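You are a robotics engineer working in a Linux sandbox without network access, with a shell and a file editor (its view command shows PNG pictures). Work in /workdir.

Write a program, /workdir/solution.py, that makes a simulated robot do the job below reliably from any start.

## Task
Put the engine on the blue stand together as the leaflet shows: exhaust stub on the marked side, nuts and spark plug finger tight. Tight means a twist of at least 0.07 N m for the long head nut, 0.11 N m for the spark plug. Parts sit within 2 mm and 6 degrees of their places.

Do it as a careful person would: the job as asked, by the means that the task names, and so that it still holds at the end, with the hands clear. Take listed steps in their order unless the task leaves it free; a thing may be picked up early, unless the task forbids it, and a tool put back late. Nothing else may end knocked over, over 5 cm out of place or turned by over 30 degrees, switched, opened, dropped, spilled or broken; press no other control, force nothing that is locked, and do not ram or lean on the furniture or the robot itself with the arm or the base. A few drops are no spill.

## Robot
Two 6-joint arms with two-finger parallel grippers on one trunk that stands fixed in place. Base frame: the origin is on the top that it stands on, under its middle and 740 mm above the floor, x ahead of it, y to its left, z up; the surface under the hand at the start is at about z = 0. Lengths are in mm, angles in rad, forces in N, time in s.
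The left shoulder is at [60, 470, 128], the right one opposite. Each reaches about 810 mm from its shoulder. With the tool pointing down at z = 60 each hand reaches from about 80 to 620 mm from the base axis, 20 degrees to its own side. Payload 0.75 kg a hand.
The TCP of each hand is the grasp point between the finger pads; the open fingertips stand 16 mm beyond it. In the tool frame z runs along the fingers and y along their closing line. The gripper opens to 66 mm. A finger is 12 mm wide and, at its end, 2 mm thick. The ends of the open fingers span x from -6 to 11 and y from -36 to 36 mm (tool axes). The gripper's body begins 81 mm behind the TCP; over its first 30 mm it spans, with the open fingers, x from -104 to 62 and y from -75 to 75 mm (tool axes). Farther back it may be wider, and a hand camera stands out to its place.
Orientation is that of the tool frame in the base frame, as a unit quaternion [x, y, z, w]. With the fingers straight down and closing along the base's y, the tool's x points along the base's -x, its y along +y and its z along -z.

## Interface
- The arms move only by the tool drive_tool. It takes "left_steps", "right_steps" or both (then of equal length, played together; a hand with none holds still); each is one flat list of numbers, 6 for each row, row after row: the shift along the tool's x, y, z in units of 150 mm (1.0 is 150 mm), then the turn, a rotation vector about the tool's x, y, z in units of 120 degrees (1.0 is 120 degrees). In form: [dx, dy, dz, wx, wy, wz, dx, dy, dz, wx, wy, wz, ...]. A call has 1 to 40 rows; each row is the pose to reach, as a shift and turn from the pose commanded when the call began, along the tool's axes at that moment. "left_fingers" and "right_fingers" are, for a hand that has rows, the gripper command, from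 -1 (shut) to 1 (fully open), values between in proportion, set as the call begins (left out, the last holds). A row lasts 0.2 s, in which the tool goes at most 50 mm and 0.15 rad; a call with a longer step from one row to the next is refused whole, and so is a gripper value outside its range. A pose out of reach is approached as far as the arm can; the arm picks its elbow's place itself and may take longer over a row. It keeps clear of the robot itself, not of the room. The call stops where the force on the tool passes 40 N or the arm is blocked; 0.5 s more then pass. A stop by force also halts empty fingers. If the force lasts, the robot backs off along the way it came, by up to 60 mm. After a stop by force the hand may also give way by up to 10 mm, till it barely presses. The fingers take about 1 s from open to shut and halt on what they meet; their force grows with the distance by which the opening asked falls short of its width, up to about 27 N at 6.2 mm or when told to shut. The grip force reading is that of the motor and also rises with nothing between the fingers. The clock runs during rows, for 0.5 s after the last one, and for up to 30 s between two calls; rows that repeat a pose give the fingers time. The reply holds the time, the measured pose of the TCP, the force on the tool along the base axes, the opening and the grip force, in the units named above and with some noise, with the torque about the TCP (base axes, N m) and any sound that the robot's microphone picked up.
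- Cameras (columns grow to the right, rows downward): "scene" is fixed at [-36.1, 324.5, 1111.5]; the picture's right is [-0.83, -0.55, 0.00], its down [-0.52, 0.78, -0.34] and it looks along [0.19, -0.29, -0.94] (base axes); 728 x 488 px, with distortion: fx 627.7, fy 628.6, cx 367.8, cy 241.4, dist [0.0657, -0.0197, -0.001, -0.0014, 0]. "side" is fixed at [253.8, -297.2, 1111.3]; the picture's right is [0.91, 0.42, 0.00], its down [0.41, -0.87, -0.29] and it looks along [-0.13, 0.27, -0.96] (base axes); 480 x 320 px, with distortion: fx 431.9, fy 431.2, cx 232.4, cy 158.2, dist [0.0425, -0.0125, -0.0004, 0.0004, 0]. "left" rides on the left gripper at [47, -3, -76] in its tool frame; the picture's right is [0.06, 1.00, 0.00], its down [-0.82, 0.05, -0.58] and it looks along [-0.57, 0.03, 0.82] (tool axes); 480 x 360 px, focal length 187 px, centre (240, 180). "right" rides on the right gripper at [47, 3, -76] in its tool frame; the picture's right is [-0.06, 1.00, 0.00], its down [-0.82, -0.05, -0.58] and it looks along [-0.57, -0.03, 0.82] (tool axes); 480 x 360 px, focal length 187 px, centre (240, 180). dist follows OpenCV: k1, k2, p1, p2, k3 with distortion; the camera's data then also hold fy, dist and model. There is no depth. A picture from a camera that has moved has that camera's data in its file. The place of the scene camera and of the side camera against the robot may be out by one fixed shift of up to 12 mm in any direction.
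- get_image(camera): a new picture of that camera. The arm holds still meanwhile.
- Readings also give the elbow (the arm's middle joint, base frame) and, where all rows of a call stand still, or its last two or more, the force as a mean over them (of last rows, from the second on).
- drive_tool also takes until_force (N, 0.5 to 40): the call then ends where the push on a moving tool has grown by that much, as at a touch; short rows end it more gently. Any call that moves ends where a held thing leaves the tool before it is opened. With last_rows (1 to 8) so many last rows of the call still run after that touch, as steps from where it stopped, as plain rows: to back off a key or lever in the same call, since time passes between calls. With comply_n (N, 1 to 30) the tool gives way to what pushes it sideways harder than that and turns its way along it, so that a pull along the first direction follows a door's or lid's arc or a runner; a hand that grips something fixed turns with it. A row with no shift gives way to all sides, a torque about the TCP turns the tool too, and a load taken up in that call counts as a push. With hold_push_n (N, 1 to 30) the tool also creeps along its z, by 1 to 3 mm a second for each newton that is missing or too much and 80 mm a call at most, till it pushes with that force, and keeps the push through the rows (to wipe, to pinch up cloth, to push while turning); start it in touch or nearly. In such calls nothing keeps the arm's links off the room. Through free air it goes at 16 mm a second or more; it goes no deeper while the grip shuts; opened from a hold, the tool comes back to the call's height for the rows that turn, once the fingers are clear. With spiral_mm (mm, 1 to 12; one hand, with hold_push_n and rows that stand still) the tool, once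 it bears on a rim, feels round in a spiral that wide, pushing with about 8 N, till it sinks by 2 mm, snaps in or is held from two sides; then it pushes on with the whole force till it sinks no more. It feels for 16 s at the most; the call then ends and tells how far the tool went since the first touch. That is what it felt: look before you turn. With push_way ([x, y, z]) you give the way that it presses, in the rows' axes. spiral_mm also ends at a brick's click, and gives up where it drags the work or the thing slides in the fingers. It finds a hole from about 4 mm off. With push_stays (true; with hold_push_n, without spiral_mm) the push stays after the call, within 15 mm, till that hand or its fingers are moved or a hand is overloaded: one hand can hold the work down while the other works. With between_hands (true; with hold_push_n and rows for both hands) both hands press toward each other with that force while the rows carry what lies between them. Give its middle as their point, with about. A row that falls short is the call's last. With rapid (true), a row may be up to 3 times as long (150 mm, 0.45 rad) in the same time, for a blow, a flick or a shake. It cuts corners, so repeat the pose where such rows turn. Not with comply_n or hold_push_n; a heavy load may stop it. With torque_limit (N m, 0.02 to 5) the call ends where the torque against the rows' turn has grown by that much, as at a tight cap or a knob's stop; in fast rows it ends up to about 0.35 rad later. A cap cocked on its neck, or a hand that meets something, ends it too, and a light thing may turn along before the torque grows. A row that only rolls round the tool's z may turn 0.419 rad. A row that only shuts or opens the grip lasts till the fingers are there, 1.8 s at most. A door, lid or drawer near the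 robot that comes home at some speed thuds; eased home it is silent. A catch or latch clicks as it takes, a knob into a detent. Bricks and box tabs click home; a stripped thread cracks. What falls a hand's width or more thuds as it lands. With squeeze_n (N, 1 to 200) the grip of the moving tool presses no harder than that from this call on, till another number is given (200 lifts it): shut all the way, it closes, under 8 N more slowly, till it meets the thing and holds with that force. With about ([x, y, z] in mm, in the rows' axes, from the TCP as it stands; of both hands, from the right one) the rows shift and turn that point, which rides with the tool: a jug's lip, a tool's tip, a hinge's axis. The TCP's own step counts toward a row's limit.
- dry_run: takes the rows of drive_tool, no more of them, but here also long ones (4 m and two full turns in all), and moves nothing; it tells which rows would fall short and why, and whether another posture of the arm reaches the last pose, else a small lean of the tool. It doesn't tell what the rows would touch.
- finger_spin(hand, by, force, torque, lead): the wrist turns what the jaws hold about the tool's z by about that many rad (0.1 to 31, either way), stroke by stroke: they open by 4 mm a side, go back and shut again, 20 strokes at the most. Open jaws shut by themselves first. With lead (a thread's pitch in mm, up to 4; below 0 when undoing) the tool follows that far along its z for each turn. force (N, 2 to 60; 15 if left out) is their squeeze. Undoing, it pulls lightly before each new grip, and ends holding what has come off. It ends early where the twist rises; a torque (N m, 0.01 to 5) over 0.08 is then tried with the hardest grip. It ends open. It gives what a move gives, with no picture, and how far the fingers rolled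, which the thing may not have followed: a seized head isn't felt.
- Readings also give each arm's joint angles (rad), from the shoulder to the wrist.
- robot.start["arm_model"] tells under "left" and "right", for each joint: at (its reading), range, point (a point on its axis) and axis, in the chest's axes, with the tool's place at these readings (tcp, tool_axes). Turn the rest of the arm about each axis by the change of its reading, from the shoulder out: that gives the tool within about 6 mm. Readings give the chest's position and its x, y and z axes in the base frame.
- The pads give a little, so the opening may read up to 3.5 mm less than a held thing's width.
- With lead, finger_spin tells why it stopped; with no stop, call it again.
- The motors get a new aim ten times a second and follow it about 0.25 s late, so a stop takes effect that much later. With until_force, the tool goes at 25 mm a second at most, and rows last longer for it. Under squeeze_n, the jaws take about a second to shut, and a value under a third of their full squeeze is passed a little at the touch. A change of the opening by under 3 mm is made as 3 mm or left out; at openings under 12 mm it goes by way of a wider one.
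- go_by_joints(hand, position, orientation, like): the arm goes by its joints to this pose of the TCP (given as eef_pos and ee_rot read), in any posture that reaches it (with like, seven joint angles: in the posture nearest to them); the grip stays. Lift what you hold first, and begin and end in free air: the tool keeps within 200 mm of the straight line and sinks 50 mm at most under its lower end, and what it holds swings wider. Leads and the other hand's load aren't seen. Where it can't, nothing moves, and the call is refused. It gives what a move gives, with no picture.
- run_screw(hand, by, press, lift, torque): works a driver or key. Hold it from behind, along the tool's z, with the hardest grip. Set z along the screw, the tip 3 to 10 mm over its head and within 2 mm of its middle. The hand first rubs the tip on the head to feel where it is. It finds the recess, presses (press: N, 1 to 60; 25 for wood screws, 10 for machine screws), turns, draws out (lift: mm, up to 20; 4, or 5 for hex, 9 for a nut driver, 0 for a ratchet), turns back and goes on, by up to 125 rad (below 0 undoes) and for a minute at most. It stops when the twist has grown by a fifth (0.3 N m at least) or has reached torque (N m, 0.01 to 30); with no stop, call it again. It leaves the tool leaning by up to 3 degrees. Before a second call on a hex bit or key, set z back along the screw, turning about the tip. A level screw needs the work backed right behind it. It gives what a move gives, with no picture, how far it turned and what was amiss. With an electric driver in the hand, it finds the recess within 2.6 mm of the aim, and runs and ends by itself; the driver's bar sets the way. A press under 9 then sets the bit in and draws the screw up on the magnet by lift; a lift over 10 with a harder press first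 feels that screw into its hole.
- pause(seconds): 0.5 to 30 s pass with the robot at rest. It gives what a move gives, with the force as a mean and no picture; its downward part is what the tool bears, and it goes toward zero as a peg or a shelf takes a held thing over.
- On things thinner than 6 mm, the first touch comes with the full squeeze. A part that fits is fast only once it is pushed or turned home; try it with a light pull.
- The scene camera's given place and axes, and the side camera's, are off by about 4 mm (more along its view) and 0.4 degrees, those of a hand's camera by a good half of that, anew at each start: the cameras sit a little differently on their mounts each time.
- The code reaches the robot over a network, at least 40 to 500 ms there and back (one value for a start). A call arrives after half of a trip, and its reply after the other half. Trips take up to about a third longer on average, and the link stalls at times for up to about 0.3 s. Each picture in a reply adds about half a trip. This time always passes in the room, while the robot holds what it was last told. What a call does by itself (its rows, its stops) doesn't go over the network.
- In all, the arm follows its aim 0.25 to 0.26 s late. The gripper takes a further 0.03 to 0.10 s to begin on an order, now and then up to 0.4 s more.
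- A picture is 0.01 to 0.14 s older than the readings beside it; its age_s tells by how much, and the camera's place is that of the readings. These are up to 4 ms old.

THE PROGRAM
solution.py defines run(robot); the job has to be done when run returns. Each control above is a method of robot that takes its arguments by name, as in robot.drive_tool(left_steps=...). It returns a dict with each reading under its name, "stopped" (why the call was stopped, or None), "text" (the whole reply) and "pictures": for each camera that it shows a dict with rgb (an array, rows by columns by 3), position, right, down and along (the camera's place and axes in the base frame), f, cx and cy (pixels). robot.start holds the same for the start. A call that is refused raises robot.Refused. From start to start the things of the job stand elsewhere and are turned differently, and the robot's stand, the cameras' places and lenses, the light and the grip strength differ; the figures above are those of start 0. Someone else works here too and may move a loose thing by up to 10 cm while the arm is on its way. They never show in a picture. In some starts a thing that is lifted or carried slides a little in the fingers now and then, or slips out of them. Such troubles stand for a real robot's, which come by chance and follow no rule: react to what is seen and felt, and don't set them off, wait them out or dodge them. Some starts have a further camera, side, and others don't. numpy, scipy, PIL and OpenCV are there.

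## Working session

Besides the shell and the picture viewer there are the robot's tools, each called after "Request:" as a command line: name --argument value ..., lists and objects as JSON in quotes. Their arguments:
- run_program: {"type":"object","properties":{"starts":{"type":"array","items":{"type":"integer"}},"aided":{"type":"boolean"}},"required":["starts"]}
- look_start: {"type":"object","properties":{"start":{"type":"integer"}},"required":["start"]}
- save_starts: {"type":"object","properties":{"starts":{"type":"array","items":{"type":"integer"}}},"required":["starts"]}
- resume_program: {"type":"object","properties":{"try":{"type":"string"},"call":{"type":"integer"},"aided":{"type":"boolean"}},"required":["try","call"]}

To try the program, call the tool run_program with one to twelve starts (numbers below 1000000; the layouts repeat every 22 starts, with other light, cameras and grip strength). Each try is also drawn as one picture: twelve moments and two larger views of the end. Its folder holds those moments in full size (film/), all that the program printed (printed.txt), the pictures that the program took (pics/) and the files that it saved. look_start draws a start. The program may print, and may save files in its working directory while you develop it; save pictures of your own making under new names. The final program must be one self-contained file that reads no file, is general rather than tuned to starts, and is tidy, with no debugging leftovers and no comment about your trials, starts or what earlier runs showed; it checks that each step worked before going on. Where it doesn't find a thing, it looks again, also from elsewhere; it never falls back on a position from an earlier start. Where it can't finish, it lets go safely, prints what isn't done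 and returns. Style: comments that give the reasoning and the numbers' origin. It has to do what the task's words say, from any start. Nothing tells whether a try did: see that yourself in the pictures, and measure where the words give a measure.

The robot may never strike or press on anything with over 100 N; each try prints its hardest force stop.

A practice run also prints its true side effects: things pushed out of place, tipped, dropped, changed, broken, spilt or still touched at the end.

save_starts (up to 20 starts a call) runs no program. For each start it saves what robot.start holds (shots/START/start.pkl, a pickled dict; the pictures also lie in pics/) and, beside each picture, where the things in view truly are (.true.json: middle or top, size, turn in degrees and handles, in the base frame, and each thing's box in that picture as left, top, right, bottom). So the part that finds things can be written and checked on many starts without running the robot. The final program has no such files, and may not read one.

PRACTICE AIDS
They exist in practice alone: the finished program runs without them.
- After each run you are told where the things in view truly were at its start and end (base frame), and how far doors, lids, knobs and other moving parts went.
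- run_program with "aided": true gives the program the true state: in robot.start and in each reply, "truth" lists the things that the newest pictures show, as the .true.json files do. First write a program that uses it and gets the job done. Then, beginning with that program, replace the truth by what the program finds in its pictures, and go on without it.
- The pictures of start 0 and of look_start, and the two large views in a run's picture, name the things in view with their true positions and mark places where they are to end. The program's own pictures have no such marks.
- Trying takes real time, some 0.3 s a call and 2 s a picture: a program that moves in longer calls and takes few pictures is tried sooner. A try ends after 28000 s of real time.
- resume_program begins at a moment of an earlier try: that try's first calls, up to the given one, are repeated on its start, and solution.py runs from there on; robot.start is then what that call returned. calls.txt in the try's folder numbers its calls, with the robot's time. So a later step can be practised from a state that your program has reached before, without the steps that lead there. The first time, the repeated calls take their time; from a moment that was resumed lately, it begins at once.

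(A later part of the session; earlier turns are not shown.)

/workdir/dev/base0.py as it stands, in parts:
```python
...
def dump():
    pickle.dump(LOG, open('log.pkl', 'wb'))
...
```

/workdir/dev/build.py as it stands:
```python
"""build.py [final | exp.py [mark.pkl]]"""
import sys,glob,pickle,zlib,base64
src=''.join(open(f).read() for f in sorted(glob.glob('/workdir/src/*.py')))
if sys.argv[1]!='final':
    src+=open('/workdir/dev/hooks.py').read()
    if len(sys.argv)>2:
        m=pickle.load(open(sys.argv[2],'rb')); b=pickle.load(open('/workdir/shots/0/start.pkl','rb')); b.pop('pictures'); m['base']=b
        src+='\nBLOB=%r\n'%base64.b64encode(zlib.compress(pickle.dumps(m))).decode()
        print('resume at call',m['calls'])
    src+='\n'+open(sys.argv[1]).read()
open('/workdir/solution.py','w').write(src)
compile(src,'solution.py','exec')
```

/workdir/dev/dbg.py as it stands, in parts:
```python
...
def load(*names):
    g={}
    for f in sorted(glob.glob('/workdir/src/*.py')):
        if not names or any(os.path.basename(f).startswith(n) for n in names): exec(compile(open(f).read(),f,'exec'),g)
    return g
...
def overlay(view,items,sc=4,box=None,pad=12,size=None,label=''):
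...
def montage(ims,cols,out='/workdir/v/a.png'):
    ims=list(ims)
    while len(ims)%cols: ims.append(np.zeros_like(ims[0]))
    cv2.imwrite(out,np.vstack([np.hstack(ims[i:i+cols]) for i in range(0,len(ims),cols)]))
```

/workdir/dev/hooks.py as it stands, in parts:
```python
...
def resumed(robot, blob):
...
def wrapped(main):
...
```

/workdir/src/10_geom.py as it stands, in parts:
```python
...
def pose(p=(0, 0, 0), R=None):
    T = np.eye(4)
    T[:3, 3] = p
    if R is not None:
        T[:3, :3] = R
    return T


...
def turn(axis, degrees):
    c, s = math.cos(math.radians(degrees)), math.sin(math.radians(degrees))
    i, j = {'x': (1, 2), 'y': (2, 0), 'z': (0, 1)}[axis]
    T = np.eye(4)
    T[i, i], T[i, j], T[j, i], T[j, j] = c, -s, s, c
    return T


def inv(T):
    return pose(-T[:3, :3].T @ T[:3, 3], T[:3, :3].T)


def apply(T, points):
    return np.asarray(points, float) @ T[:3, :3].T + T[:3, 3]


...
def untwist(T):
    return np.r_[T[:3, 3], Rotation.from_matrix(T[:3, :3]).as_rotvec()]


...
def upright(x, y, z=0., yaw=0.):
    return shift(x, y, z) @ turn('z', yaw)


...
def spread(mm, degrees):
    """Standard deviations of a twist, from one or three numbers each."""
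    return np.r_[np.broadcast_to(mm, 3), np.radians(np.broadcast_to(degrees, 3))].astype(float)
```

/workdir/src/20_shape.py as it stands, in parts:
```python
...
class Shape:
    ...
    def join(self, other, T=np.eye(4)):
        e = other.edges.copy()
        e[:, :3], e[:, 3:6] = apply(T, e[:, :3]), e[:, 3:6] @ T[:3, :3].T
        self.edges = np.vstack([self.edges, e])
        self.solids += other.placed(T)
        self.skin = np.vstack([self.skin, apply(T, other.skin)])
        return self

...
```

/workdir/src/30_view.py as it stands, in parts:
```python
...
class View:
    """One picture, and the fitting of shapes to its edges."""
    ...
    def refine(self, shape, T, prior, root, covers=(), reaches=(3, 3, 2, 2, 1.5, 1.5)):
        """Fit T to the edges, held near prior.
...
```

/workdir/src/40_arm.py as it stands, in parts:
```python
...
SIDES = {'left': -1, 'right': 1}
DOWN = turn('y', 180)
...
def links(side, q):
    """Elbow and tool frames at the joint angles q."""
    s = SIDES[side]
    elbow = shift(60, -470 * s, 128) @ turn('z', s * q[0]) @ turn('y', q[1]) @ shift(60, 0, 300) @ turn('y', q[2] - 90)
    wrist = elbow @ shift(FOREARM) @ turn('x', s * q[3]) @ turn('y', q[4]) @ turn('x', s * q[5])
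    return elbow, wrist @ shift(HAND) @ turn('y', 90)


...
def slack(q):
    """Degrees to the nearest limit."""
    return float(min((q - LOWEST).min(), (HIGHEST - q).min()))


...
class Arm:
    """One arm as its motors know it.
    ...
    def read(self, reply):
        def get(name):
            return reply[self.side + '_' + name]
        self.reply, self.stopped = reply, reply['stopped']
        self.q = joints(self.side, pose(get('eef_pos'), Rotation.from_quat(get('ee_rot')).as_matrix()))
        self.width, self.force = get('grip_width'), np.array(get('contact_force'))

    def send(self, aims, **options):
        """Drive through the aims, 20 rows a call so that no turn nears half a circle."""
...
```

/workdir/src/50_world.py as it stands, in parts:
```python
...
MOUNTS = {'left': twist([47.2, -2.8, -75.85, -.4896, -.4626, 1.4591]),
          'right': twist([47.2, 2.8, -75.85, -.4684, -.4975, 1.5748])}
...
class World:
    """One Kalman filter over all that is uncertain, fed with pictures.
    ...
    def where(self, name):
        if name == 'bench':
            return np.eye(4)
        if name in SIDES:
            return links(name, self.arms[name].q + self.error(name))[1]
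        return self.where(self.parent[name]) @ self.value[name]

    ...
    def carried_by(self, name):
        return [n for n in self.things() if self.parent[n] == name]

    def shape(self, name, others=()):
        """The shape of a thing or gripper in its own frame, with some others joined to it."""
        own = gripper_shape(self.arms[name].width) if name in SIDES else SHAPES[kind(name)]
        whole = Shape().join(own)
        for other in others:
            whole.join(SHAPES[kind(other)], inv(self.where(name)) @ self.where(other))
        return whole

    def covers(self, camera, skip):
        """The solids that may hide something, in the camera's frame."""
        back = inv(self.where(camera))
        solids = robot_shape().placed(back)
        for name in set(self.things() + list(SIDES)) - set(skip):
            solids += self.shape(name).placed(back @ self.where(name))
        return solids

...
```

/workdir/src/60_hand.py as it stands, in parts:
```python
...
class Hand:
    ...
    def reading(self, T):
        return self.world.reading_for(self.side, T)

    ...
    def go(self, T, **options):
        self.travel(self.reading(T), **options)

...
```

Request:
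run_program --starts '[22]'

```text
start 22: the program ran to its end; ended at 110 s after 40 calls; force stops 0; side effects: moped dowel0 is still touched; picture: runs/010_start22/film.png
truly, at the start (base frame, mm): dowel sleeve middle [44.0, -169.0, 20.0], turned -70.0 degrees; dowel sleeve middle [61.0, -216.0, 20.0], turned -70.0 degrees; base gasket middle [99.0, 252.0, 22.0], turned -100.0 degrees; cylinder middle [280.0, 133.0, 39.0], turned -79.0 degrees; head gasket middle [80.0, 149.0, 22.0], turned -100.0 degrees; cylinder head middle [206.0, 376.0, 11.0], turned -98.0 degrees; head washer middle [91.0, -152.0, 22.0], turned -70.0 degrees; head washer middle [108.0, -199.0, 22.0], turned -70.0 degrees; head washer middle [125.0, -246.0, 22.0], turned -70.0 degrees; head washer middle [141.0, -293.0, 22.0], turned -70.0 degrees; long head nut middle [138.0, -135.0, 22.0], turned -70.0 degrees; long head nut middle [155.0, -182.0, 22.0], turned -70.0 degrees; long head nut middle [172.0, -229.0, 22.0], turned -70.0 degrees; long head nut middle [188.0, -277.0, 22.0], turned -70.0 degrees; spark plug middle [89.0, -296.0, 52.0], turned -70.0 degrees; engine parts board middle [121.0, -221.0, 14.0], turned -70.0 degrees
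truly, at the end (base frame, mm): dowel sleeve middle [43.0, -167.0, 61.0], turned -64.0 degrees; dowel sleeve middle [61.0, -216.0, 20.0], turned -70.0 degrees; base gasket middle [99.0, 252.0, 22.0], turned -100.0 degrees; cylinder middle [280.0, 133.0, 39.0], turned -79.0 degrees; head gasket middle [80.0, 149.0, 22.0], turned -100.0 degrees; cylinder head middle [206.0, 376.0, 11.0], turned -98.0 degrees; head washer middle [91.0, -152.0, 22.0], turned -70.0 degrees; head washer middle [108.0, -199.0, 22.0], turned -70.0 degrees; head washer middle [125.0, -246.0, 22.0], turned -70.0 degrees; head washer middle [141.0, -293.0, 22.0], turned -70.0 degrees; long head nut middle [138.0, -135.0, 22.0], turned -70.0 degrees; long head nut middle [155.0, -182.0, 22.0], turned -70.0 degrees; long head nut middle [172.0, -229.0, 22.0], turned -70.0 degrees; long head nut middle [189.0, -277.0, 22.0], turned -70.0 degrees; spark plug middle [89.0, -296.0, 52.0], turned -70.0 degrees; engine parts board middle [121.0, -221.0, 14.0], turned -70.0 degrees
.6 -0.2]
   #20 see r board+ 0.72 moved [-2.21  0.52  0.14  0.15  0.09 -0.02]
   #20 see r dowel 0 0.59 moved [ 0.21  0.03 -0.04 -0.01  0.01  0.01]
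   #21 t87 r n1 by [-1.45 -3.07 -6.31] miss [0.35 0.77 0.61] dq [ 0.06 -0.15  0.06  0.16 -0.34  0.09] F [ 0.7  0.1 -0.9]
   #22 t89 r n3 by [  0.89  -1.18 -28.46] miss [-1.09 -0.62  0.96] dq [ 0.06 -0.18 -0.02 -0.17  0.35  0.14] F [-0.8  0.  -0.1]
   #23 see r board+ 0.68 moved [ 0.33 -0.47  0.    0.08 -0.05 -0.15]
   #23 see r dowel 0 0.58 moved [ 0.03 -0.03 -0.02 -0.   -0.01  0.01]
   #24 t91 r n1 by [ 0.68  0.26 -1.05] miss [ 0.92 -0.36 -0.25] dq [-0.05  0.   -0.12 -0.63  0.04  0.6 ] F [ 1.2 -0.4 -1.1]
   #25 t92 r n1 by [-0.92  0.36  0.25] miss [-0.08  0.44  0.35] dq [ 0.12 -0.04 -0.1  -0.19 -0.07  0.65] F [ 0.1 -0.2 -0.5]
   #26 t94 r n1 by [ 0.08 -0.44 -0.35] miss [-0.38  0.44  0.55] dq [ 0.13 -0.05 -0.09 -0.13 -0.01  0.14] F [-0.6 -0.4 -1.1]
   #27 t95 r n1 by [ 0.38 -0.44 -0.55] miss [0.52 0.44 0.35] dq [-0.06 -0.04 -0.02  0.08 -0.07 -0.11] F [0.3 1.7 0.4]
   #28 t96 r n1 by [-0.52 -0.44 -0.35] miss [0.42 0.44 0.35] dq [-0.04 -0.05 -0.01  0.08 -0.09 -0.1 ] F [ 0.6  1.  -1.4]
   #29 t98 r n1 by [-0.42 -0.44 -0.35] miss [0.32 0.34 0.35] dq [-0.02 -0.07  0.01  0.09 -0.1  -0.09] F [ 1.2  1.8 -0.1]
   #30 t99 r n2 by [  0.52  -0.78 -18.97] miss [-0.52 -1.32 -0.03] dq [-0.01 -0.15  0.16 -0.17  0.13  0.29] F [-0.8 -0.3  0. ]
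   #31 see r board+ 0.61 moved [ 0.43  0.08 -0.36  0.12 -0.02 -0.04]
   #31 see r dowel 0 0.61 moved [ 0.01  0.01  0.01 -0.    0.01 -0.  ]
   #32 t102 r n1 by [ 0.68  0.95 -0.43] miss [-0.58  0.15 -0.17] dq [ 0.04  0.12 -0.05  0.12  0.1   0.07] F [-0.8  0.4 -0.4]
   #33 t103 r n1 by [ 0.58 -0.15  0.17] miss [-0.48  0.25  1.73] dq [-0.03 -0.27 -0.05 -0.02  0.28 -0.33] F [-0.9 -0.5  0.9]
   #34 t104 r n1 by [ 0.48 -0.25 -1.73] miss [0.72 1.65 0.53] dq [ 0.    0.03 -0.1   0.4  -0.26 -0.02] F [-0.1 -0.6  0.3]
   #35 t106 r n1 by [-0.72 -1.65 -0.53] miss [ 0.52  0.05 -0.17] dq [-0.06  0.01  0.03  0.05 -0.1  -0.14] F [-0.5 -1.5  0.4]
   #36 see r dowel 0 0.63 moved [-0.07  0.12  0.06  0.01  0.02 -0.01]
   #37 t107 r fingers 0.0 -> 8.2 force 27.2 moved [-0.3  0.6  0.5]
   #38 see r dowel 0 0.71 moved [-0.7  -0.02  1.2   0.62 -1.5   0.  ]
   #39 t110 r n5 by [-1.87  0.91 41.32] miss [0.17 1.19 0.78] dq [ 0.03  0.01 -0.12  0.17 -0.1  -0.29] F [ 0.   1.1 -0.1]
   #40 see r dowel 0 0.76 moved [-0.15 -0.    0.07 -0.05 -0.63 -0.  ]
== mark taken call 40 t 109.8
calls 40 robot s 109.8 real s 129 cpu 53
```

```bash
cd /workdir; head -70 runs/010_start22/printed.txt | cut -c1-220; ls runs/010_start22; cat > dev/show.py <<'E'
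"""show.py run call call ... : overlays of the looks"""
from dbg import *
globals().update(load('1','2','3','4','5'))
def world_of(rec,after=True):
    class R: start=pickle.load(open('/workdir/shots/0/start.pkl','rb'))
    W=World({s:Arm(R,s) for s in SIDES}); st=rec['before']
    for k in('parent','value','slot','last_q'): setattr(W,k,dict(st[k]))
    W.cov=st['cov'].astype(float)
    for s,a in W.arms.items(): vars(a).update(st['arms'][s])
    if after: W.value,W.parent=map(dict,rec['after'])
    return W
def view_of(rec):
    return View(dict(rgb=cv2.imdecode(rec['png'],1),f=rec['focal'][0],fy=rec['focal'][1],cx=rec['centre'][0]+.5,cy=rec['centre'][1]+.5,dist=rec['dist'],position=[0,0,0],right=[1,0,0],down=[0,1,0],along=[0,0,1]))
def looks(run): return pickle.load(open(glob.glob('/workdir/runs/%03d*/looks.pkl'%int(run))[0],'rb'))
if __name__=='__main__':
    L=looks(sys.argv[1]); ims=[]; box=eval(os.environ.get('BOX','(140,40,340,240)')); size=int(os.environ.get('SZ',480)); raw=os.environ.get('RAW')
    for rec in L:
        if len(sys.argv)==2 or str(rec['call']) in sys.argv[2:]:
            W=world_of(rec); v=view_of(rec); c=rec['camera']
            items=[(W.shape(n,o),inv(W.where(c))@W.where(n),W.covers(c,[n]+o)) for n,o,s in rec['seen'] if W.parent.get(n,1)]
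            lab='%d '%rec['call']+' '.join('%s %.2f'%(n[:5],s) for n,o,s in rec['seen'][1:])
            if raw!='only': ims.append(overlay(v,items,box=box,size=size,label=lab))
            if raw: ims.append(overlay(v,[],box=box,size=size,label=lab))
    montage(ims,min(len(ims),1920//size))
E
cd dev; python3 show.py 10 20 23 31 36 38 40
```

```text
/workdir/runs/010_start22 True 2
crankcase 0.71 [211.  22. 120.] 0
   #0 see s crankcase 0.72 moved [-0.64  0.49  3.17  0.08 -0.24  0.07]
   #0 see s crankcase 0.55 moved [-2.4   8.19  3.04  0.01  0.08  0.43]
board 0.62 [ 129. -216.   -3.] -70
   #0 see s board+ 0.64 moved [-0.08 -0.02 -2.74 -0.01  0.1   0.  ]
   #0 see s board+ 0.53 moved [ 1.67 -0.59  1.27 -0.19 -0.24  0.02]
rest 0.85 [ 97. 205.   0.] -100
   #0 see s rest+ 0.85 moved [-0.    0.01  0.24 -0.06  0.02  0.  ]
   #0 see s rest+ 0.63 moved [ 3.92  1.29  0.12 -0.19  0.12 -0.09]
cylinder 0.84 [293. 136.  -0.] -79
   #0 see s cylinder 0.83 moved [-0.05 -0.11 -0.2  -0.01 -0.06  0.  ]
   #0 see s cylinder 0.79 moved [-0.04 -0.12  0.61  0.08 -0.09 -0.  ]
head 0.78 [214. 378.   0.] -98
   #0 see s head 0.78 moved [-0.01  0.02 -0.03 -0.   -0.02  0.02]
   #0 see s head 0.70 moved [ 0.64  0.52  0.53 -0.01  0.06 -0.05]
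leaflet 0.67 [524. 216.  -0.] -86
   #0 see s leaflet 0.67 moved [ 0.06 -0.09 -0.04  0.    0.02 -0.  ]
   #0 see s leaflet 0.55 moved [ 0.21 -0.05 -0.24 -0.02 -0.01 -0.05]
== mark surveyed call 0 t 0
   #2 t36 l n22 by [ -70.27 -409.71   -4.44] miss [ 0.67 -1.59 -0.36] dq [-0.14  0.61 -0.85  0.43  0.35  0.18] F [ 0.6 -4.   3.2]
   #3 see l crankcase 0.78 moved [-6.16  2.08 -2.55  1.35  0.36  2.96]
   #4 t40 l n7 by [-15.51  40.98 -84.27] miss [ 1.01  1.82 -0.93] dq [-0.24 -0.16  0.25 -0.15  0.03 -0.46] F [ 0.9 -2.1  0.2]
   #5 see l crankcase 0.79 moved [ 0.97  0.75 -0.9   0.   -0.06  0.3 ]
   #6 t45 l n15 by [ -6.76 -81.     1.09] miss [ 0.16 -0.5  -1.49] dq [ 0.04  0.05  0.2  -0.11 -0.2   0.11] F [ 1.1 -2.1  1.2]
   #7 see l crankcase 0.85 moved [-0.31  0.17 -0.25  0.04  0.11 -0.08]
left [-0.47  0.02 -0.4   0.68 -0.15 -3.22] [204.13  20.53 118.32]
   #9 t54 l n31 by [ 90.7 450.   90.4] miss [ 0.  -0.6  0.8] dq [ 0.24 -0.37  0.15 -0.13 -0.47 -0.04] F [0.4 0.1 1.2]
   #10 t59 r n18 by [-60.61 304.38 -16.93] miss [-0.89  4.02 -7.57] dq [ 0.18  0.66  0.46  0.22 -0.41  0.11] F [0.  2.7 2.1]
   #11 see r crankcase 0.78 moved [-16.42  13.73   6.93   2.84   0.82   2.72]
   #12 t64 r n9 by [ 16.84   9.98 -46.76] miss [ 3.56 -2.08 -4.04] dq [-0.31  0.36 -0.02 -0.46  0.49 -0.13] F [-0.1 -0.8 -1.1]
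   #13 see r crankcase 0.77 moved [ 1.55  0.53 -0.99  0.26 -0.12 -0.09]
   #15 t73 r n32 by [ -2.22  -3.09 -32.29] miss [ 0.02 -0.81 -0.11] dq [-0.04 -0.19  0.33 -0.02 -0.11 -0.26] F [-0.3 -3.2 -2.2]
   #16 see r crankcase 0.85 moved [-0.4   0.94  0.1   0.29  0.03 -0.04]
right [ 0.16  0.43 -0.33 -2.47  2.03  2.46] [198.1   18.28 118.13]
== mark calibrated call 16 t 72.7
3.799999999999997 1.883168221961057 35.00000000000002 1.014186143875122
   #17 t76 r fingers 19.4 -> 19.7 force 0.1 moved [-0.1  0.2  0.6]
   #19 t85 r n34 by [-182.3  -159.27 -168.27] miss [1.2  4.77 6.37] dq [-0.11 -0.49 -0.61  0.57 -0.01 -0.35] F [-1.  -0.6 -0.2]
   #20 see r board+ 0.72 moved [-2.21  0.52  0.14  0.15  0.09 -0.02]
   #20 see r dowel 0 0.59 moved [ 0.21  0.03 -0.04 -0.01  0.01  0.01]
   #21 t87 r n1 by [-1.45 -3.07 -6.31] miss [0.35 0.77 0.61] dq [ 0.06 -0.15  0.06  0.16 -0.34  0.09] F [ 0.7  0.1 -0.9]
   #22 t89 r n3 by [  0.89  -1.18 -28.46] miss [-1.09 -0.62  0.96] dq [ 0.06 -0.18 -0.02 -0.17  0.35  0.14] F [-0.8  0.  -0.1]
   #23 see r board+ 0.68 moved [ 0.33 -0.47  0.    0.08 -0.05 -0.15]
   #23 see r dowel 0 0.58 moved [ 0.03 -0.03 -0.02 -0.   -0.01  0.01]
   #24 t91 r n1 by [ 0.68  0.26 -1.05] miss [ 0.92 -0.36 -0.25] dq [-0.05  0.   -0.12 -0.63  0.04  0.6 ] F [ 1.2 -0.4 -1.1]
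   #25 t92 r n1 by [-0.92  0.36  0.25] miss [-0.08  0.44  0.35] dq [ 0.12 -0.04 -0.1  -0.19 -0.07  0.65] F [ 0.1 -0.2 -0.5]
   #26 t94 r n1 by [ 0.08 -0.44 -0.35] miss [-0.38  0.44  0.55] dq [ 0.13 -0.05 -0.09 -0.13 -0.01  0.14] F [-0.6 -0.4 -1.1]
   #27 t95 r n1 by [ 0.38 -0.44 -0.55] miss [0.52 0.44 0.35] dq [-0.06 -0.04 -0.02  0.08 -0.07 -0.11] F [0.3 1.7 0.4]
   #28 t96 r n1 by [-0.52 -0.44 -0.35] miss [0.42 0.44 0.35] dq [-0.04 -0.05 -0.01  0.08 -0.09 -0.1 ] F [ 0.6  1.  -1.4]
   #29 t98 r n1 by [-0.42 -0.44 -0.35] miss [0.32 0.34 0.35] dq [-0.02 -0.07  0.01  0.09 -0.1  -0.09] F [ 1.2  1.8 -0.1]
   #30 t99 r n2 by [  0.52  -0.78 -18.97] miss [-0.52 -1.32 -0.03] dq [-0.01 -0.15  0.16 -0.17  0.13  0.29] F [-0.8 -0.3  0. ]
   #31 see r board+ 0.61 moved [ 0.43  0.08 -0.36  0.12 -0.02 -0.04]
   #31 see r dowel 0 0.61 moved [ 0.01  0.01  0.01 -0.    0.01 -0.  ]
   #32 t102 r n1 by [ 0.68  0.95 -0.43] miss [-0.58  0.15 -0.17] dq [ 0.04  0.12 -0.05  0.12  0.1   0.07] F [-0.8  0.4 -0.4]
   #33 t103 r n1 by [ 0.58 -0.15  0.17] miss [-0.48  0.25  1.73] dq [-0.03 -0.27 -0.05 -0.02  0.28 -0.33] F [-0.9 -0.5  0.9]
   #34 t104 r n1 by [ 0.48 -0.25 -1.73] miss [0.72 1.65 0.53] dq [ 0.    0.03 -0.1   0.4  -0.26 -0.02] F [-0.1 -0.6  0.3]
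   #35 t106 r n1 by [-0.72 -1.65 -0.53] miss [ 0.52  0.05 -0.17] dq [-0.06  0.01  0.03  0.05 -0.1  -0.14] F [-0.5 -1.5  0.4]
   #36 see r dowel 0 0.63 moved [-0.07  0.12  0.06  0.01  0.02 -0.01]
   #37 t107 r fingers 0.0 -> 8.2 force 27.2 moved [-0.3  0.6  0.5]
   #38 see r dowel 0 0.71 moved [-0.7  -0.02  1.2   0.62 -1.5   0.  ]
   #39 t110 r n5 by [-1.87  0.91 41.32] miss [0.17 1.19 0.78] dq [ 0.03  0.01 -0.12  0.17 -0.1  -0.29] F [ 0.   1.1 -0.1]
   #40 see r dowel 0 0.76 moved [-0.15 -0.    0.07 -0.05 -0.63 -0.  ]
== mark taken call 40 t 109.8
calls 40 robot s 109.8 real s 129 cpu 53
calls.pkl
calls.txt
film
film.png
looks.pkl
mark_0000.pkl
mark_0016.pkl
mark_0040.pkl
pics
printed.txt
solution.py
```

View /workdir/v/a.png

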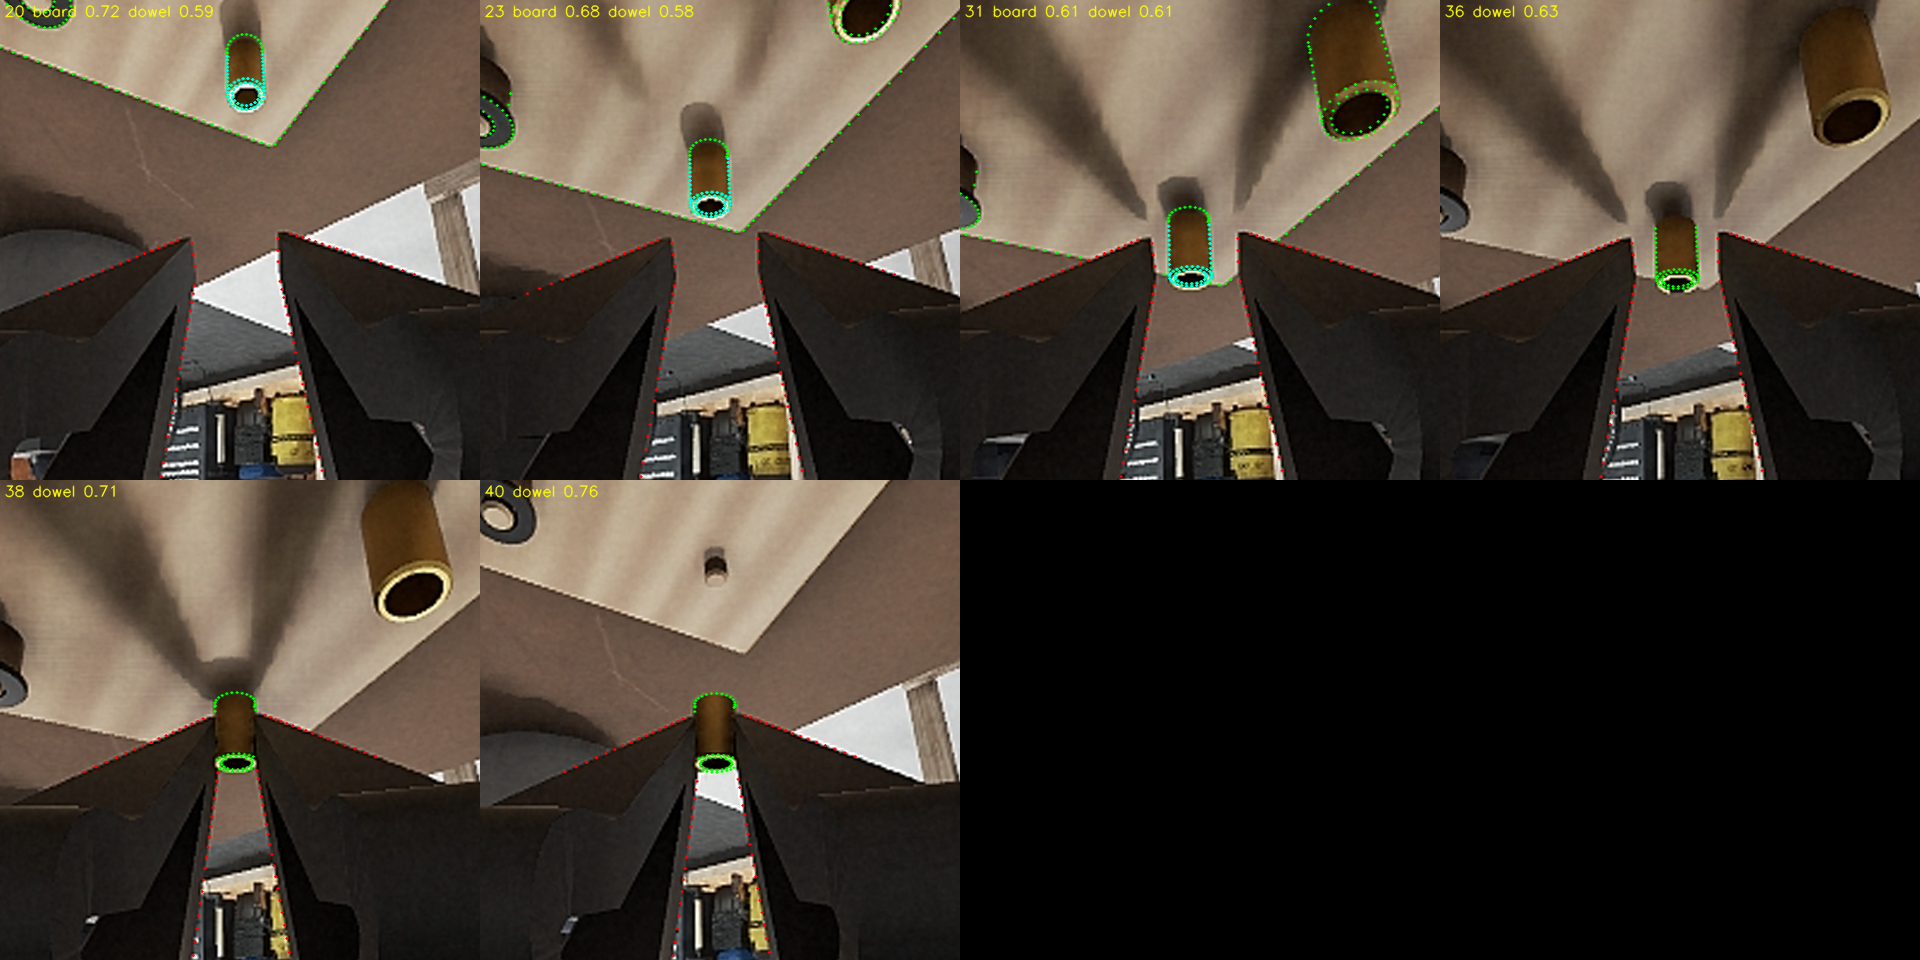

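```bash
cd /workdir/dev; cat > a1.py <<'E'
from show import *
np.set_printoptions(suppress=True,linewidth=200,precision=2)
L=looks(10); R={r['call']:r for r in L}
W0=world_of(R[23]); ims=[]
for c in(20,23,31,36,38,40):
    rec=R[c]; W=world_of(rec); v=view_of(rec)
    W.value=dict(W0.value); W.parent=dict(W0.parent); W.value['right play']=np.zeros(6)
    oth=[n for n in W.carried_by('board') if c<37 or n!='dowel 0']
    S=W.shape('board',oth); T0=inv(W.where('right camera'))@W.where('board'); cov=W.covers('right camera',['board','dowel 0']+oth)
    T,sh,info=v.refine(S,T0,T0,np.diag(1/spread(3,1)),cov,(4,4,3,3,2,2,1.5,1.5))
    D=W.value['dowel 0']; tool=inv(W.value['right camera'])
    print(c,'%.2f'%sh,untwist(inv(T0@D)@T@D)/spread(1,1),'tool frame',apply(inv(tool)@T@D,(0,0,10))-apply(inv(tool)@T0@D,(0,0,10)),W.arms['right'].q)
    ims.append(overlay(v,[(S,T,cov)],box=(0,0,480,240),size=960,label=c))
montage(ims,2)
E
python3 a1.py
```

```text
20 0.74 [-0.46  0.64 -0.21  0.09 -0.06 -0.05] tool frame [ 0.05 -0.77  0.23] [  72.21  -11.95  139.91   49.92   44.16 -101.63]
23 0.71 [-0.32  0.12 -0.36  0.31 -0.04 -0.37] tool frame [ 0.01 -0.22  0.44] [  72.61   -6.95  142.52   54.58   39.93 -108.5 ]
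31 0.66 [ 0.46  0.1   0.28 -0.47  0.39 -0.37] tool frame [ 0.3   0.11 -0.54] [  72.67   -3.67  144.04   59.01   36.87 -113.94]
36 0.65 [-0.    0.12  0.42 -0.32  0.55 -0.29] tool frame [-0.1  -0.11 -0.44] [  72.64   -3.52  144.02   59.27   36.48 -114.46]
38 0.67 [-0.25  0.49 -0.39  0.33  0.12 -0.55] tool frame [ 0.24 -0.49  0.31] [  72.57   -3.44  143.9    59.46   36.72 -114.72]
40 0.83 [-0.1   0.7  -0.57  0.36 -0.07 -0.26] tool frame [ 0.51 -0.6   0.35] [  72.6   -10.5   140.76   50.68   42.79 -103.03]
```

View /workdir/v/a.png

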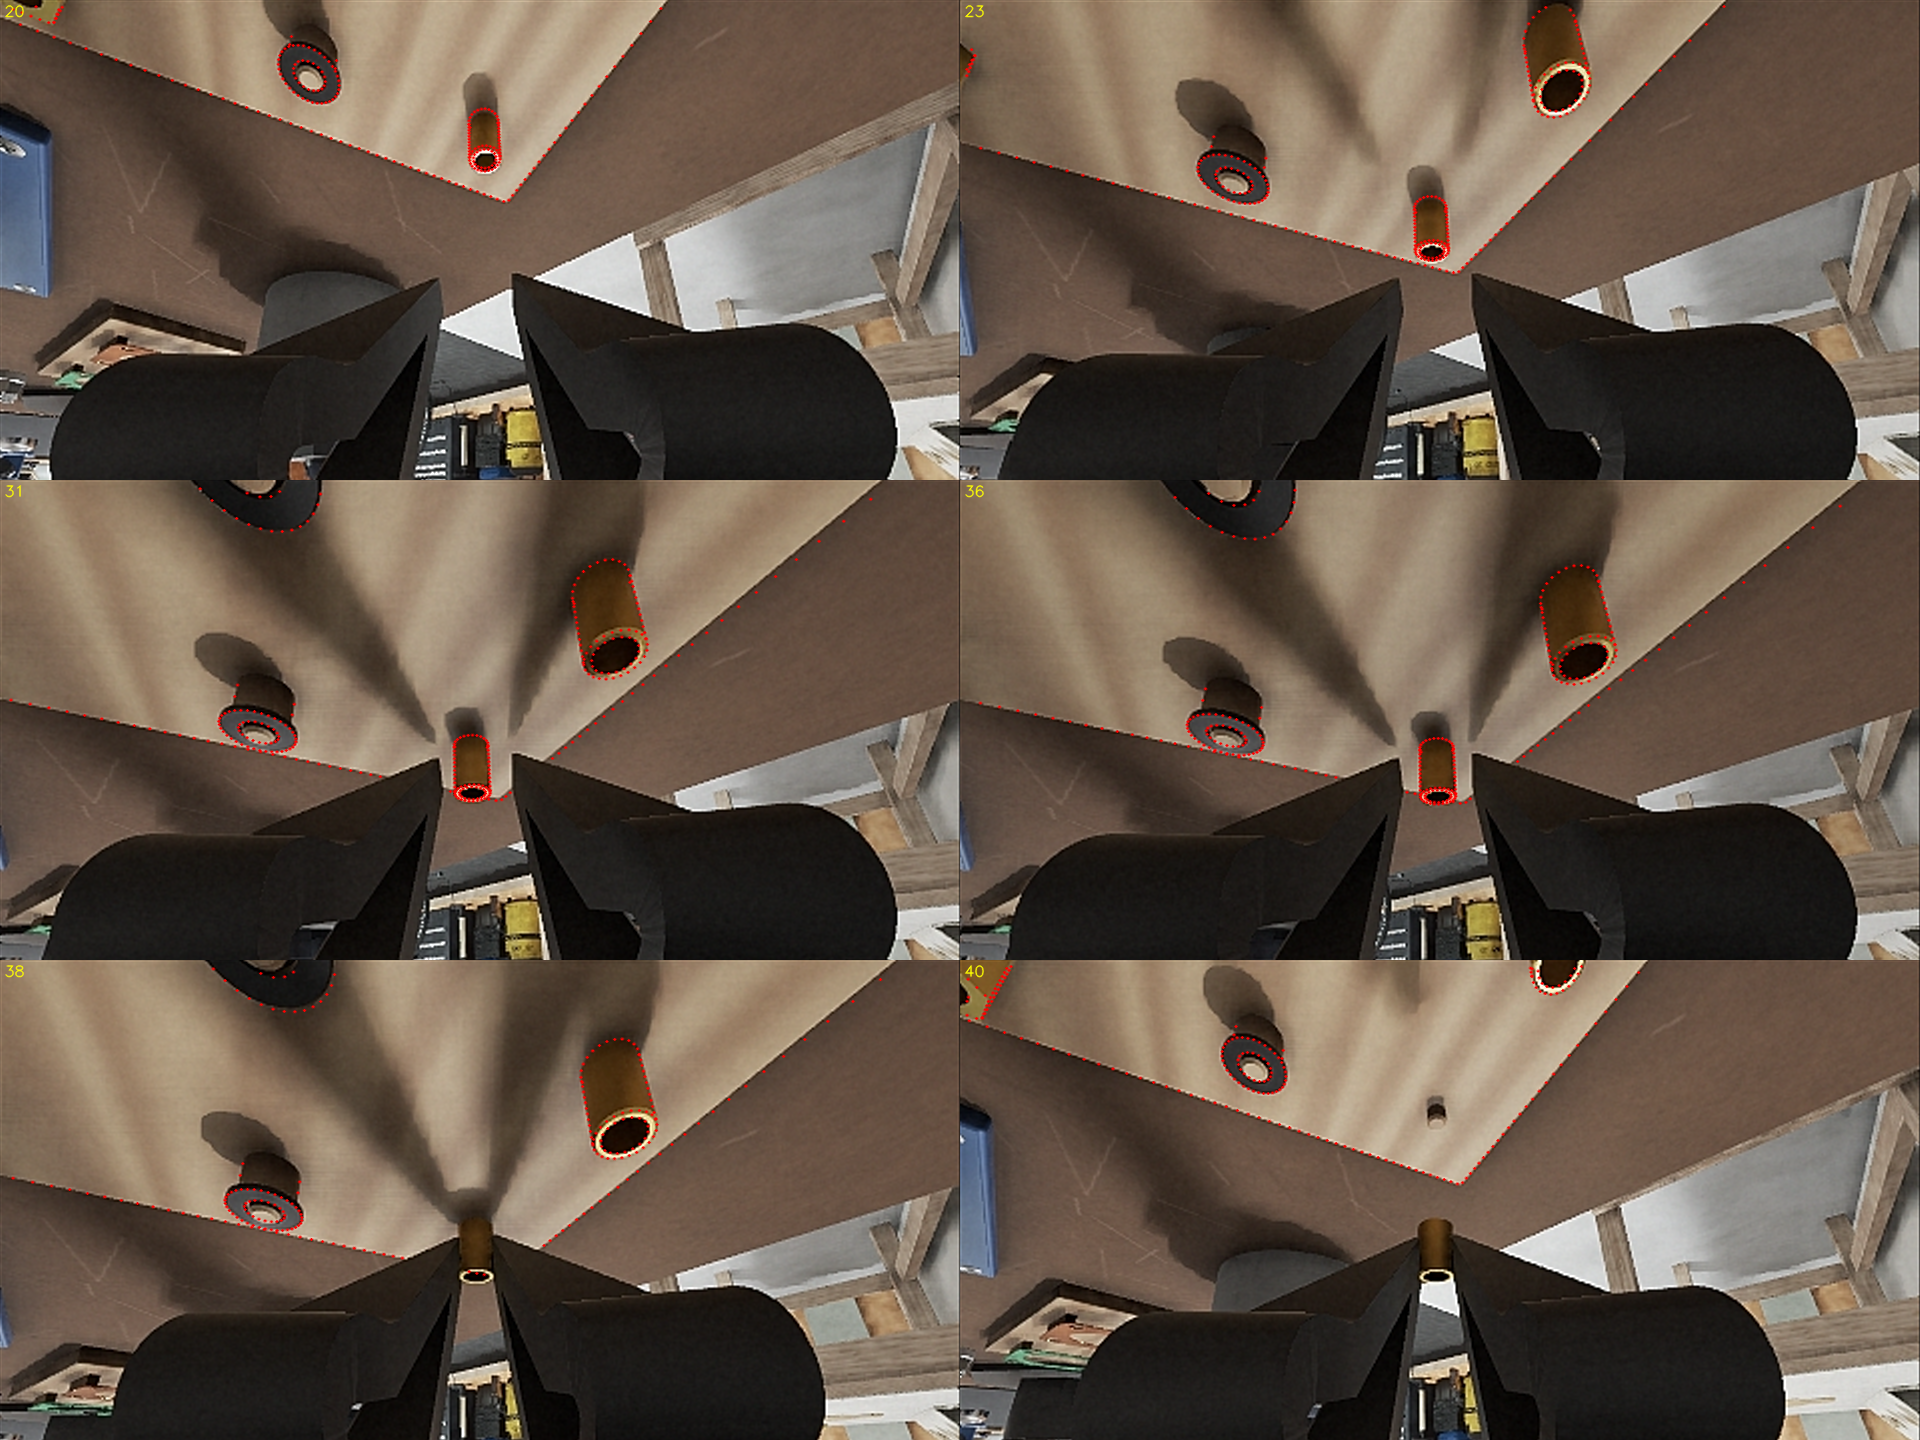

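```bash
cd /workdir/dev; cat > a2.py <<'E'
from show import *
import json
np.set_printoptions(suppress=True,linewidth=200,precision=2)
run=sys.argv[1]; L=looks(run); d=glob.glob('/workdir/runs/%03d*'%int(run))[0]
for rec in L:
    s=rec['camera'].split()[0]
    if s not in SIDES: continue
    p=json.load(open(f"{d}/pics/{rec['call']:03d}_{s}.json")); 
    A=pose(p['position'],Rotation.from_matrix(np.array([p[k] for k in('right','down','along')]).T).as_matrix())
    T=links(s,rec['before']['arms'][s]['q'])[1]
    print(rec['call'],s,untwist(inv(T)@A@inv(MOUNTS[s]))/spread(1,1),p.get('age_s'),rec['after'][0][s+' play'])
print(p)
E
python3 a2.py 10
```

```text
0 left [-0.03  0.86 -0.16  0.11  0.07 -0.  ] 0.034 [0. 0. 0. 0. 0. 0.]
0 right [ 1.3  -0.39  0.42  0.12  0.04  0.02] 0.043 [0. 0. 0. 0. 0. 0.]Traceback (most recent call last):
  File "/workdir/dev/a2.py", line 8, in <module>
    p=json.load(open(f"{d}/pics/{rec['call']:03d}_{s}.json"));
                ~~~~^^^^^^^^^^^^^^^^^^^^^^^^^^^^^^^^^^^^^^^^
FileNotFoundError: [Errno 2] No such file or directory: '/workdir/runs/010_start22/pics/003_left.json'
```

```bash
cd /workdir/dev; ls ../runs/010_start22/pics | head -50; head -20 ../runs/010_start22/calls.txt | cut -c1-200
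```

```text
000_left.json
000_left.png
000_right.json
000_right.png
000_scene.json
000_scene.png
000_side.json
000_side.png
004_left.json
004_left.png
007_left.json
007_left.png
009_left.json
009_left.png
016_right.json
016_right.png
018_right.json
018_right.png
022_right.json
022_right.png
028_right.json
028_right.png
031_right.json
031_right.png
041_right.json
041_right.png
047_right.json
047_right.png
050_right.json
050_right.png
052_right.json
052_right.png
1 34.6 s drive_tool
2 36.1 s drive_tool
3 36.4 s get_image
4 40.5 s drive_tool
5 40.7 s get_image
6 45.4 s drive_tool
7 45.6 s get_image
8 50.9 s drive_tool
9 54.2 s drive_tool
10 59.0 s drive_tool
11 59.2 s get_image
12 63.6 s drive_tool
13 63.9 s get_image
14 69.1 s drive_tool
15 72.7 s drive_tool
16 72.9 s get_image
17 75.9 s drive_tool
18 80.7 s drive_tool
19 84.7 s drive_tool
20 85.0 s get_image
```

```bash
cd /workdir/dev; cat > a2.py <<'E'
from show import *
import json
np.set_printoptions(suppress=True,linewidth=200,precision=2)
run=sys.argv[1]; L=[r for r in looks(run) if r['call']>0 and r['camera'].split()[0] in SIDES]; d=glob.glob('/workdir/runs/%03d*'%int(run))[0]
F=[f for f in sorted(glob.glob(d+'/pics/*.json')) if '/000_' not in f and 'true' not in f]
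for rec,f in zip(L,F):
    s=rec['camera'].split()[0]
    p=json.load(open(f)); 
    A=pose(p['position'],Rotation.from_matrix(np.array([p[k] for k in('right','down','along')]).T).as_matrix())
    T=links(s,rec['before']['arms'][s]['q'])[1]
    print(rec['call'],s,untwist(inv(T)@A@inv(MOUNTS[s]))/spread(1,1),p.get('age_s'),rec['after'][0][s+' play'])
print(p)
E
python3 a2.py 10
```

```text
3 left [ 0.39 -0.07 -0.19 -0.   -0.16  0.01] 0.042 [-0.01 -0.   -0.    0.   -0.   -0.01]
5 left [ 0.34  0.02 -0.41  0.04 -0.13 -0.09] 0.025 [ 0.01 -0.01 -0.01  0.03  0.04 -0.02]
7 left [ 0.04 -0.31  0.09 -0.21 -0.06 -0.07] 0.047 [-0.   -0.01 -0.01 -0.02 -0.02  0.01]
11 right [-0.3   0.88  0.27 -0.15  0.02  0.02] 0.048 [-0.    0.01 -0.   -0.01  0.01  0.01]
13 right [-1.37  0.74  0.61 -0.07 -0.14  0.08] 0.029 [ 0.02 -0.04 -0.01  0.06  0.06  0.05]
16 right [ 0.87 -0.82  0.29  0.13 -0.07  0.1 ] 0.04 [-0.01 -0.   -0.   -0.05  0.04  0.  ]
20 right [-1.39  1.1   0.72 -0.23  0.03  0.03] 0.045 [ 0.   -0.03  0.01  0.02  0.09  0.03]
23 right [-1.15  0.84  0.79 -0.08 -0.1   0.02] 0.04 [-0.   -0.01 -0.01  0.01  0.06 -0.01]
31 right [-1.73  0.61  0.61 -0.15 -0.18 -0.07] 0.051 [ 0.01 -0.03 -0.03  0.03  0.1   0.01]
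36 right [-1.16  0.84  0.47 -0.2  -0.01  0.1 ] 0.053 [ 0.01 -0.02 -0.02  0.03  0.1   0.01]
38 right [-1.24  0.89  0.73 -0.1  -0.03  0.06] 0.033 [ 0.01 -0.02 -0.02  0.03  0.1   0.01]
40 right [-1.73  0.83  0.84 -0.21 -0.09  0.07] 0.043 [ 0.   -0.01 -0.01  0.01  0.04  0.  ]
{'position': [103.6, -220.0, 112.4], 'right': [-0.699, -0.7151, -0.0117], 'down': [-0.2318, 0.2112, 0.9496], 'along': [-0.6765, 0.6665, -0.3133], 'f': 187.3, 'cx': 240.0, 'cy': 180.0, 'age_s': 0.043}
```

```bash
cd /workdir; ls runs/008_start22 runs/009_start22; head -c 7000 runs/008_start22/printed.txt
```

```text
runs/008_start22:
calls.txt
film
film.png
pics
printed.txt
solution.py

runs/009_start22:
calls.txt
film
film.png
fr.pkl
log.pkl
pics
printed.txt
solution.py
eft_joint angles: [0.005, -0.297, 0.0, 1.452, -0.003, 2.0, 0.002]
left_elbow: [28.8, 470.0, 431.9]
right_eef_pos: [230.6, -121.5, 226.9]
right_ee_rot: [-0.493, 0.861, 0.063, 0.109]
right_contact_force: [1.1, 0.0, 1.5]
right_torque: [0.03, 0.02, -0.02]
right_grip_width: 66.0
right_grasp_force: 0.1
right_joint angles: [1.126, -0.07, 0.0, 1.677, -0.019, 1.283, 0.087]
right_elbow: [76.9, -435.1, 430.8]
chest position: [0.2, -0.1, 128.1]
chest axes: [[1.0, 0.0, 0.0], [0.0, 1.0, 0.0], [0.0, 0.0, 1.0]]
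Traceback (most recent call last):
  File "solution.py", line 119, in run
    go(q0 + .05, 2); go(q0, 1); go(q0, 1); go(q0, 1); go(q0, 20)
    ~~^^^^^^^^^^^^^
  File "solution.py", line 112, in go
    A.drive([np.r_[cur[1].T @ (p - cur[0]), Rot.from_matrix(cur[1].T @ Rn).as_rotvec()]] * n)
    ~~~~~~~^^^^^^^^^^^^^^^^^^^^^^^^^^^^^^^^^^^^^^^^^^^^^^^^^^^^^^^^^^^^^^^^^^^^^^^^^^^^^^^^^^
  File "solution.py", line 23, in drive
    s.r = s.robot.drive_tool(**kw)
          ~~~~~~~~~~~~~~~~~~^^^^^^
Refused: row 1 steps farther than a row can; nothing moved
```

```bash
cd /workdir; python3 - <<'E'
import pickle,numpy as np
np.set_printoptions(suppress=True,linewidth=200,precision=1)
o=pickle.load(open('runs/009_start22/fr.pkl','rb'))
for r in o:
    if r[0]=='right': print('%5.1f'%r[1],'%5.1f'%(r[2][0]*1e3),' '.join('%6.1f'%v for v in r[3]*1e3),'|',' '.join('%6.1f'%v for v in r[4]*1e3))
E
```

```text
  2.6   0.0   -3.7    5.8    0.9   -1.0    6.6    1.9 |   -3.6    8.2   -3.1   -0.8    8.2    1.1
  3.6   6.0   -0.5    7.9    8.8    5.2    6.4    4.2 |   -0.6    9.2    8.9    6.2    4.2    1.1
  4.5  12.0    6.7   13.6   17.5   11.2    6.5   11.5 |    6.4   15.2   15.9   10.2    8.2   10.1
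  5.5  18.0   12.8   22.8   20.8   17.1   21.3   16.8 |   11.4   25.2   19.9   19.2   22.2   15.1
  6.5  24.0   18.2   28.3   30.5   23.1   23.0   25.7 |   17.4   30.2   28.9   24.2   24.2   22.1
  7.4  30.0   24.1   32.6   34.9   27.9   25.1   28.9 |   22.4   36.2   31.9   29.2   27.2   27.1
  8.4  36.0   30.6   40.6   41.0   35.2   35.2   30.7 |   31.4   43.2   40.9   34.2   34.2   31.1
  9.4  30.0   31.1   44.0   42.5   27.6   30.7   33.5 |   31.4   46.2   40.9   27.2   30.2   33.1
 10.3  24.0   31.5   43.1   40.7   21.5   25.3   34.1 |   31.4   46.2   38.9   22.2   25.2   33.1
 11.3  18.0   25.2   43.9   33.2   19.9   21.6   25.2 |   25.4   44.2   31.9   19.2   20.2   26.1
 12.3  12.0   15.3   35.6   29.6   17.3   13.9   16.5 |   15.4   37.2   28.9   17.2   13.2   15.1
 13.2   6.0   13.8   28.2   23.5    4.0    5.1   13.7 |   13.4   30.2   21.9    5.2    6.2   12.1
 14.1   0.0    3.5   26.1   13.7    3.8    6.4    1.6 |    4.4   27.2   12.9    3.2    4.2    1.1
 15.1  -6.0    0.7   17.6   13.7   -7.5   -6.4   -3.9 |    1.4   20.2   10.9   -7.8   -5.8   -1.9
 16.0 -12.0   -7.8   12.5    3.9   -9.8   -8.3  -10.5 |   -7.6   15.2    2.9  -10.8   -7.8  -10.9
 16.9 -18.0  -13.0    7.1   -1.4  -14.1  -13.3  -16.0 |  -12.6    9.2   -4.1  -12.8  -12.8  -17.9
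 17.8 -24.0  -17.1    1.2   -8.9  -22.7  -18.3  -19.1 |  -15.6    2.2  -10.1  -24.8  -17.8  -19.9
 18.8 -30.0  -21.7   -5.3  -12.6  -32.3  -24.8  -25.0 |  -21.6   -4.8  -13.1  -31.8  -24.8  -26.9
 19.7 -36.0  -33.3  -14.1  -15.0  -31.8  -34.2  -37.0 |  -33.6  -12.8  -17.1  -33.8  -33.8  -36.9
 20.7 -30.0  -32.7  -15.5  -16.5  -32.4  -35.7  -36.4 |  -31.6  -12.8  -20.1  -31.8  -33.8  -36.9
 21.6 -24.0  -25.6  -14.6  -15.4  -25.2  -26.5  -29.6 |  -24.6  -12.8  -17.1  -26.8  -26.8  -27.9
 22.6 -18.0  -20.3  -13.6  -13.6  -22.4  -17.6  -21.0 |  -21.6  -12.8  -13.1  -21.8  -19.8  -22.9
 23.5 -12.0  -15.7   -8.1   -7.0  -12.9  -12.7  -14.1 |  -15.6   -5.8   -8.1  -12.8  -12.8  -15.9
 24.4  -6.0  -11.4   -3.2   -0.5   -7.3   -6.8   -9.6 |  -12.6   -0.8   -3.1   -7.8   -5.8  -10.9
 25.4   0.0   -3.9    4.2    5.3   -4.2   -1.2   -0.4 |   -3.6    6.2    3.9   -3.8   -2.8   -1.9
 28.1   0.0   -3.0    4.8    6.2   -4.4   -2.7    0.6 |   -3.6    6.2    5.9   -3.8   -2.8   -1.9
 30.9   0.0   -2.3    6.1    6.0   -5.1   -1.0    1.4 |   -3.6    6.2    5.9   -3.8   -2.8    0.1
 33.6   0.0   -1.7    5.1    9.1   -5.3   -3.1    2.0 |   -2.6    8.2    7.9   -3.8   -2.8    0.1
 34.9  30.0   28.7   32.6   37.1   31.0   27.9   29.5 |   27.4   34.2   35.9   31.2   27.2   27.1
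 35.9   0.0    5.8   19.1   26.0    0.5   -2.2    8.2 |    6.4   22.2   22.9    1.2   -0.8    7.1
 36.8   0.0    5.8   18.3   22.1    0.0   -1.9    6.4 |    4.4   22.2   19.9   -0.8   -0.8    5.1
 37.7   0.0    5.6   18.7   20.7    0.1   -0.8    6.2 |    4.4   20.2   19.9   -0.8   -0.8    5.1
 42.5   0.0    3.7   18.1   18.1    1.2   -0.7    3.1 |    4.4   20.2   15.9   -0.8   -0.8    5.1
 43.6 -30.0  -24.6   -5.1  -17.2  -27.3  -21.4  -25.4 |  -24.6   -2.8  -18.1  -26.8  -21.8  -26.9
 44.5   0.0   -5.2    0.9    5.0   -2.3   -3.5   -5.8 |   -5.6    2.2    3.9   -0.8   -3.8   -8.9
 45.5   0.0   -5.2    1.1    5.7   -1.2   -2.6   -5.0 |   -5.6    2.2    5.9   -0.8   -3.8   -6.9
 46.4   0.0   -4.4    1.4    6.0   -1.5   -3.2   -4.2 |   -5.6    2.2    5.9   -0.8   -3.8   -6.9
 51.2   0.0   -5.7    1.7    8.4    1.5   -2.5   -7.7 |   -5.6    2.2    7.9   -0.8   -2.8   -6.9
```

```bash
cd /workdir; cat > dev/x2.py <<'E'
def main(robot):
    job, extra = resumed(robot, BLOB)
    hand = job.hands['right']; arm = hand.arm
    T0 = upright(200, 0, 250, -100) @ turn('y', 20) @ DOWN
    print(slack(hand.reading(T0)), hand.reading(T0))
    hand.go(T0)
    rng = np.random.default_rng(1)
    F = np.array([.37, .5, .4, .25, .25, .25])
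    def alt(a): return [v * (-1) ** k for k, v in enumerate(a)]
    plans = {'none': [0], 'd8': alt(np.linspace(1.8, .5, 8)) + [0], 'd16': alt(np.linspace(1.8, .6, 16)) + [0],
             'd8x2': list(np.repeat(alt(np.linspace(1.6, .6, 8)), 2)) + [0], 'd8big': alt(np.linspace(3, .7, 8)) + [0], 'uni': [-2.5, -2.5, -1, 0, .5, 1, 1, 0]}
    out = {}
    for name, seq in plans.items():
        if name == 'none': continue
        res = []
        for k in range(12):
            q = hand.reading(pose(rng.uniform(-1.5, 1.5, 3)) @ T0)
            arm.send(np.array([q - arm.sag + F * s for s in seq]))
            res.append(np.r_[arm.q - q, links('right', arm.q)[1][:3, 3] - links('right', q)[1][:3, 3]])
            if k == 11:
                a = links('right', arm.q)[1]
                for _ in range(2):
                    arm.read(robot.pause(seconds=.5)); print('after pause', links('right', arm.q)[1][:3, 3] - a[:3, 3])
        res = np.array(res); out[name] = res
        print(name, 'mean', res.mean(0), 'sd', res.std(0))
    pickle.dump(out, open('out.pkl', 'wb'))
run = wrapped(main)
E
python3 dev/build.py dev/x2.py runs/010_start22/mark_0016.pkl
```

```text
resume at call 16
```

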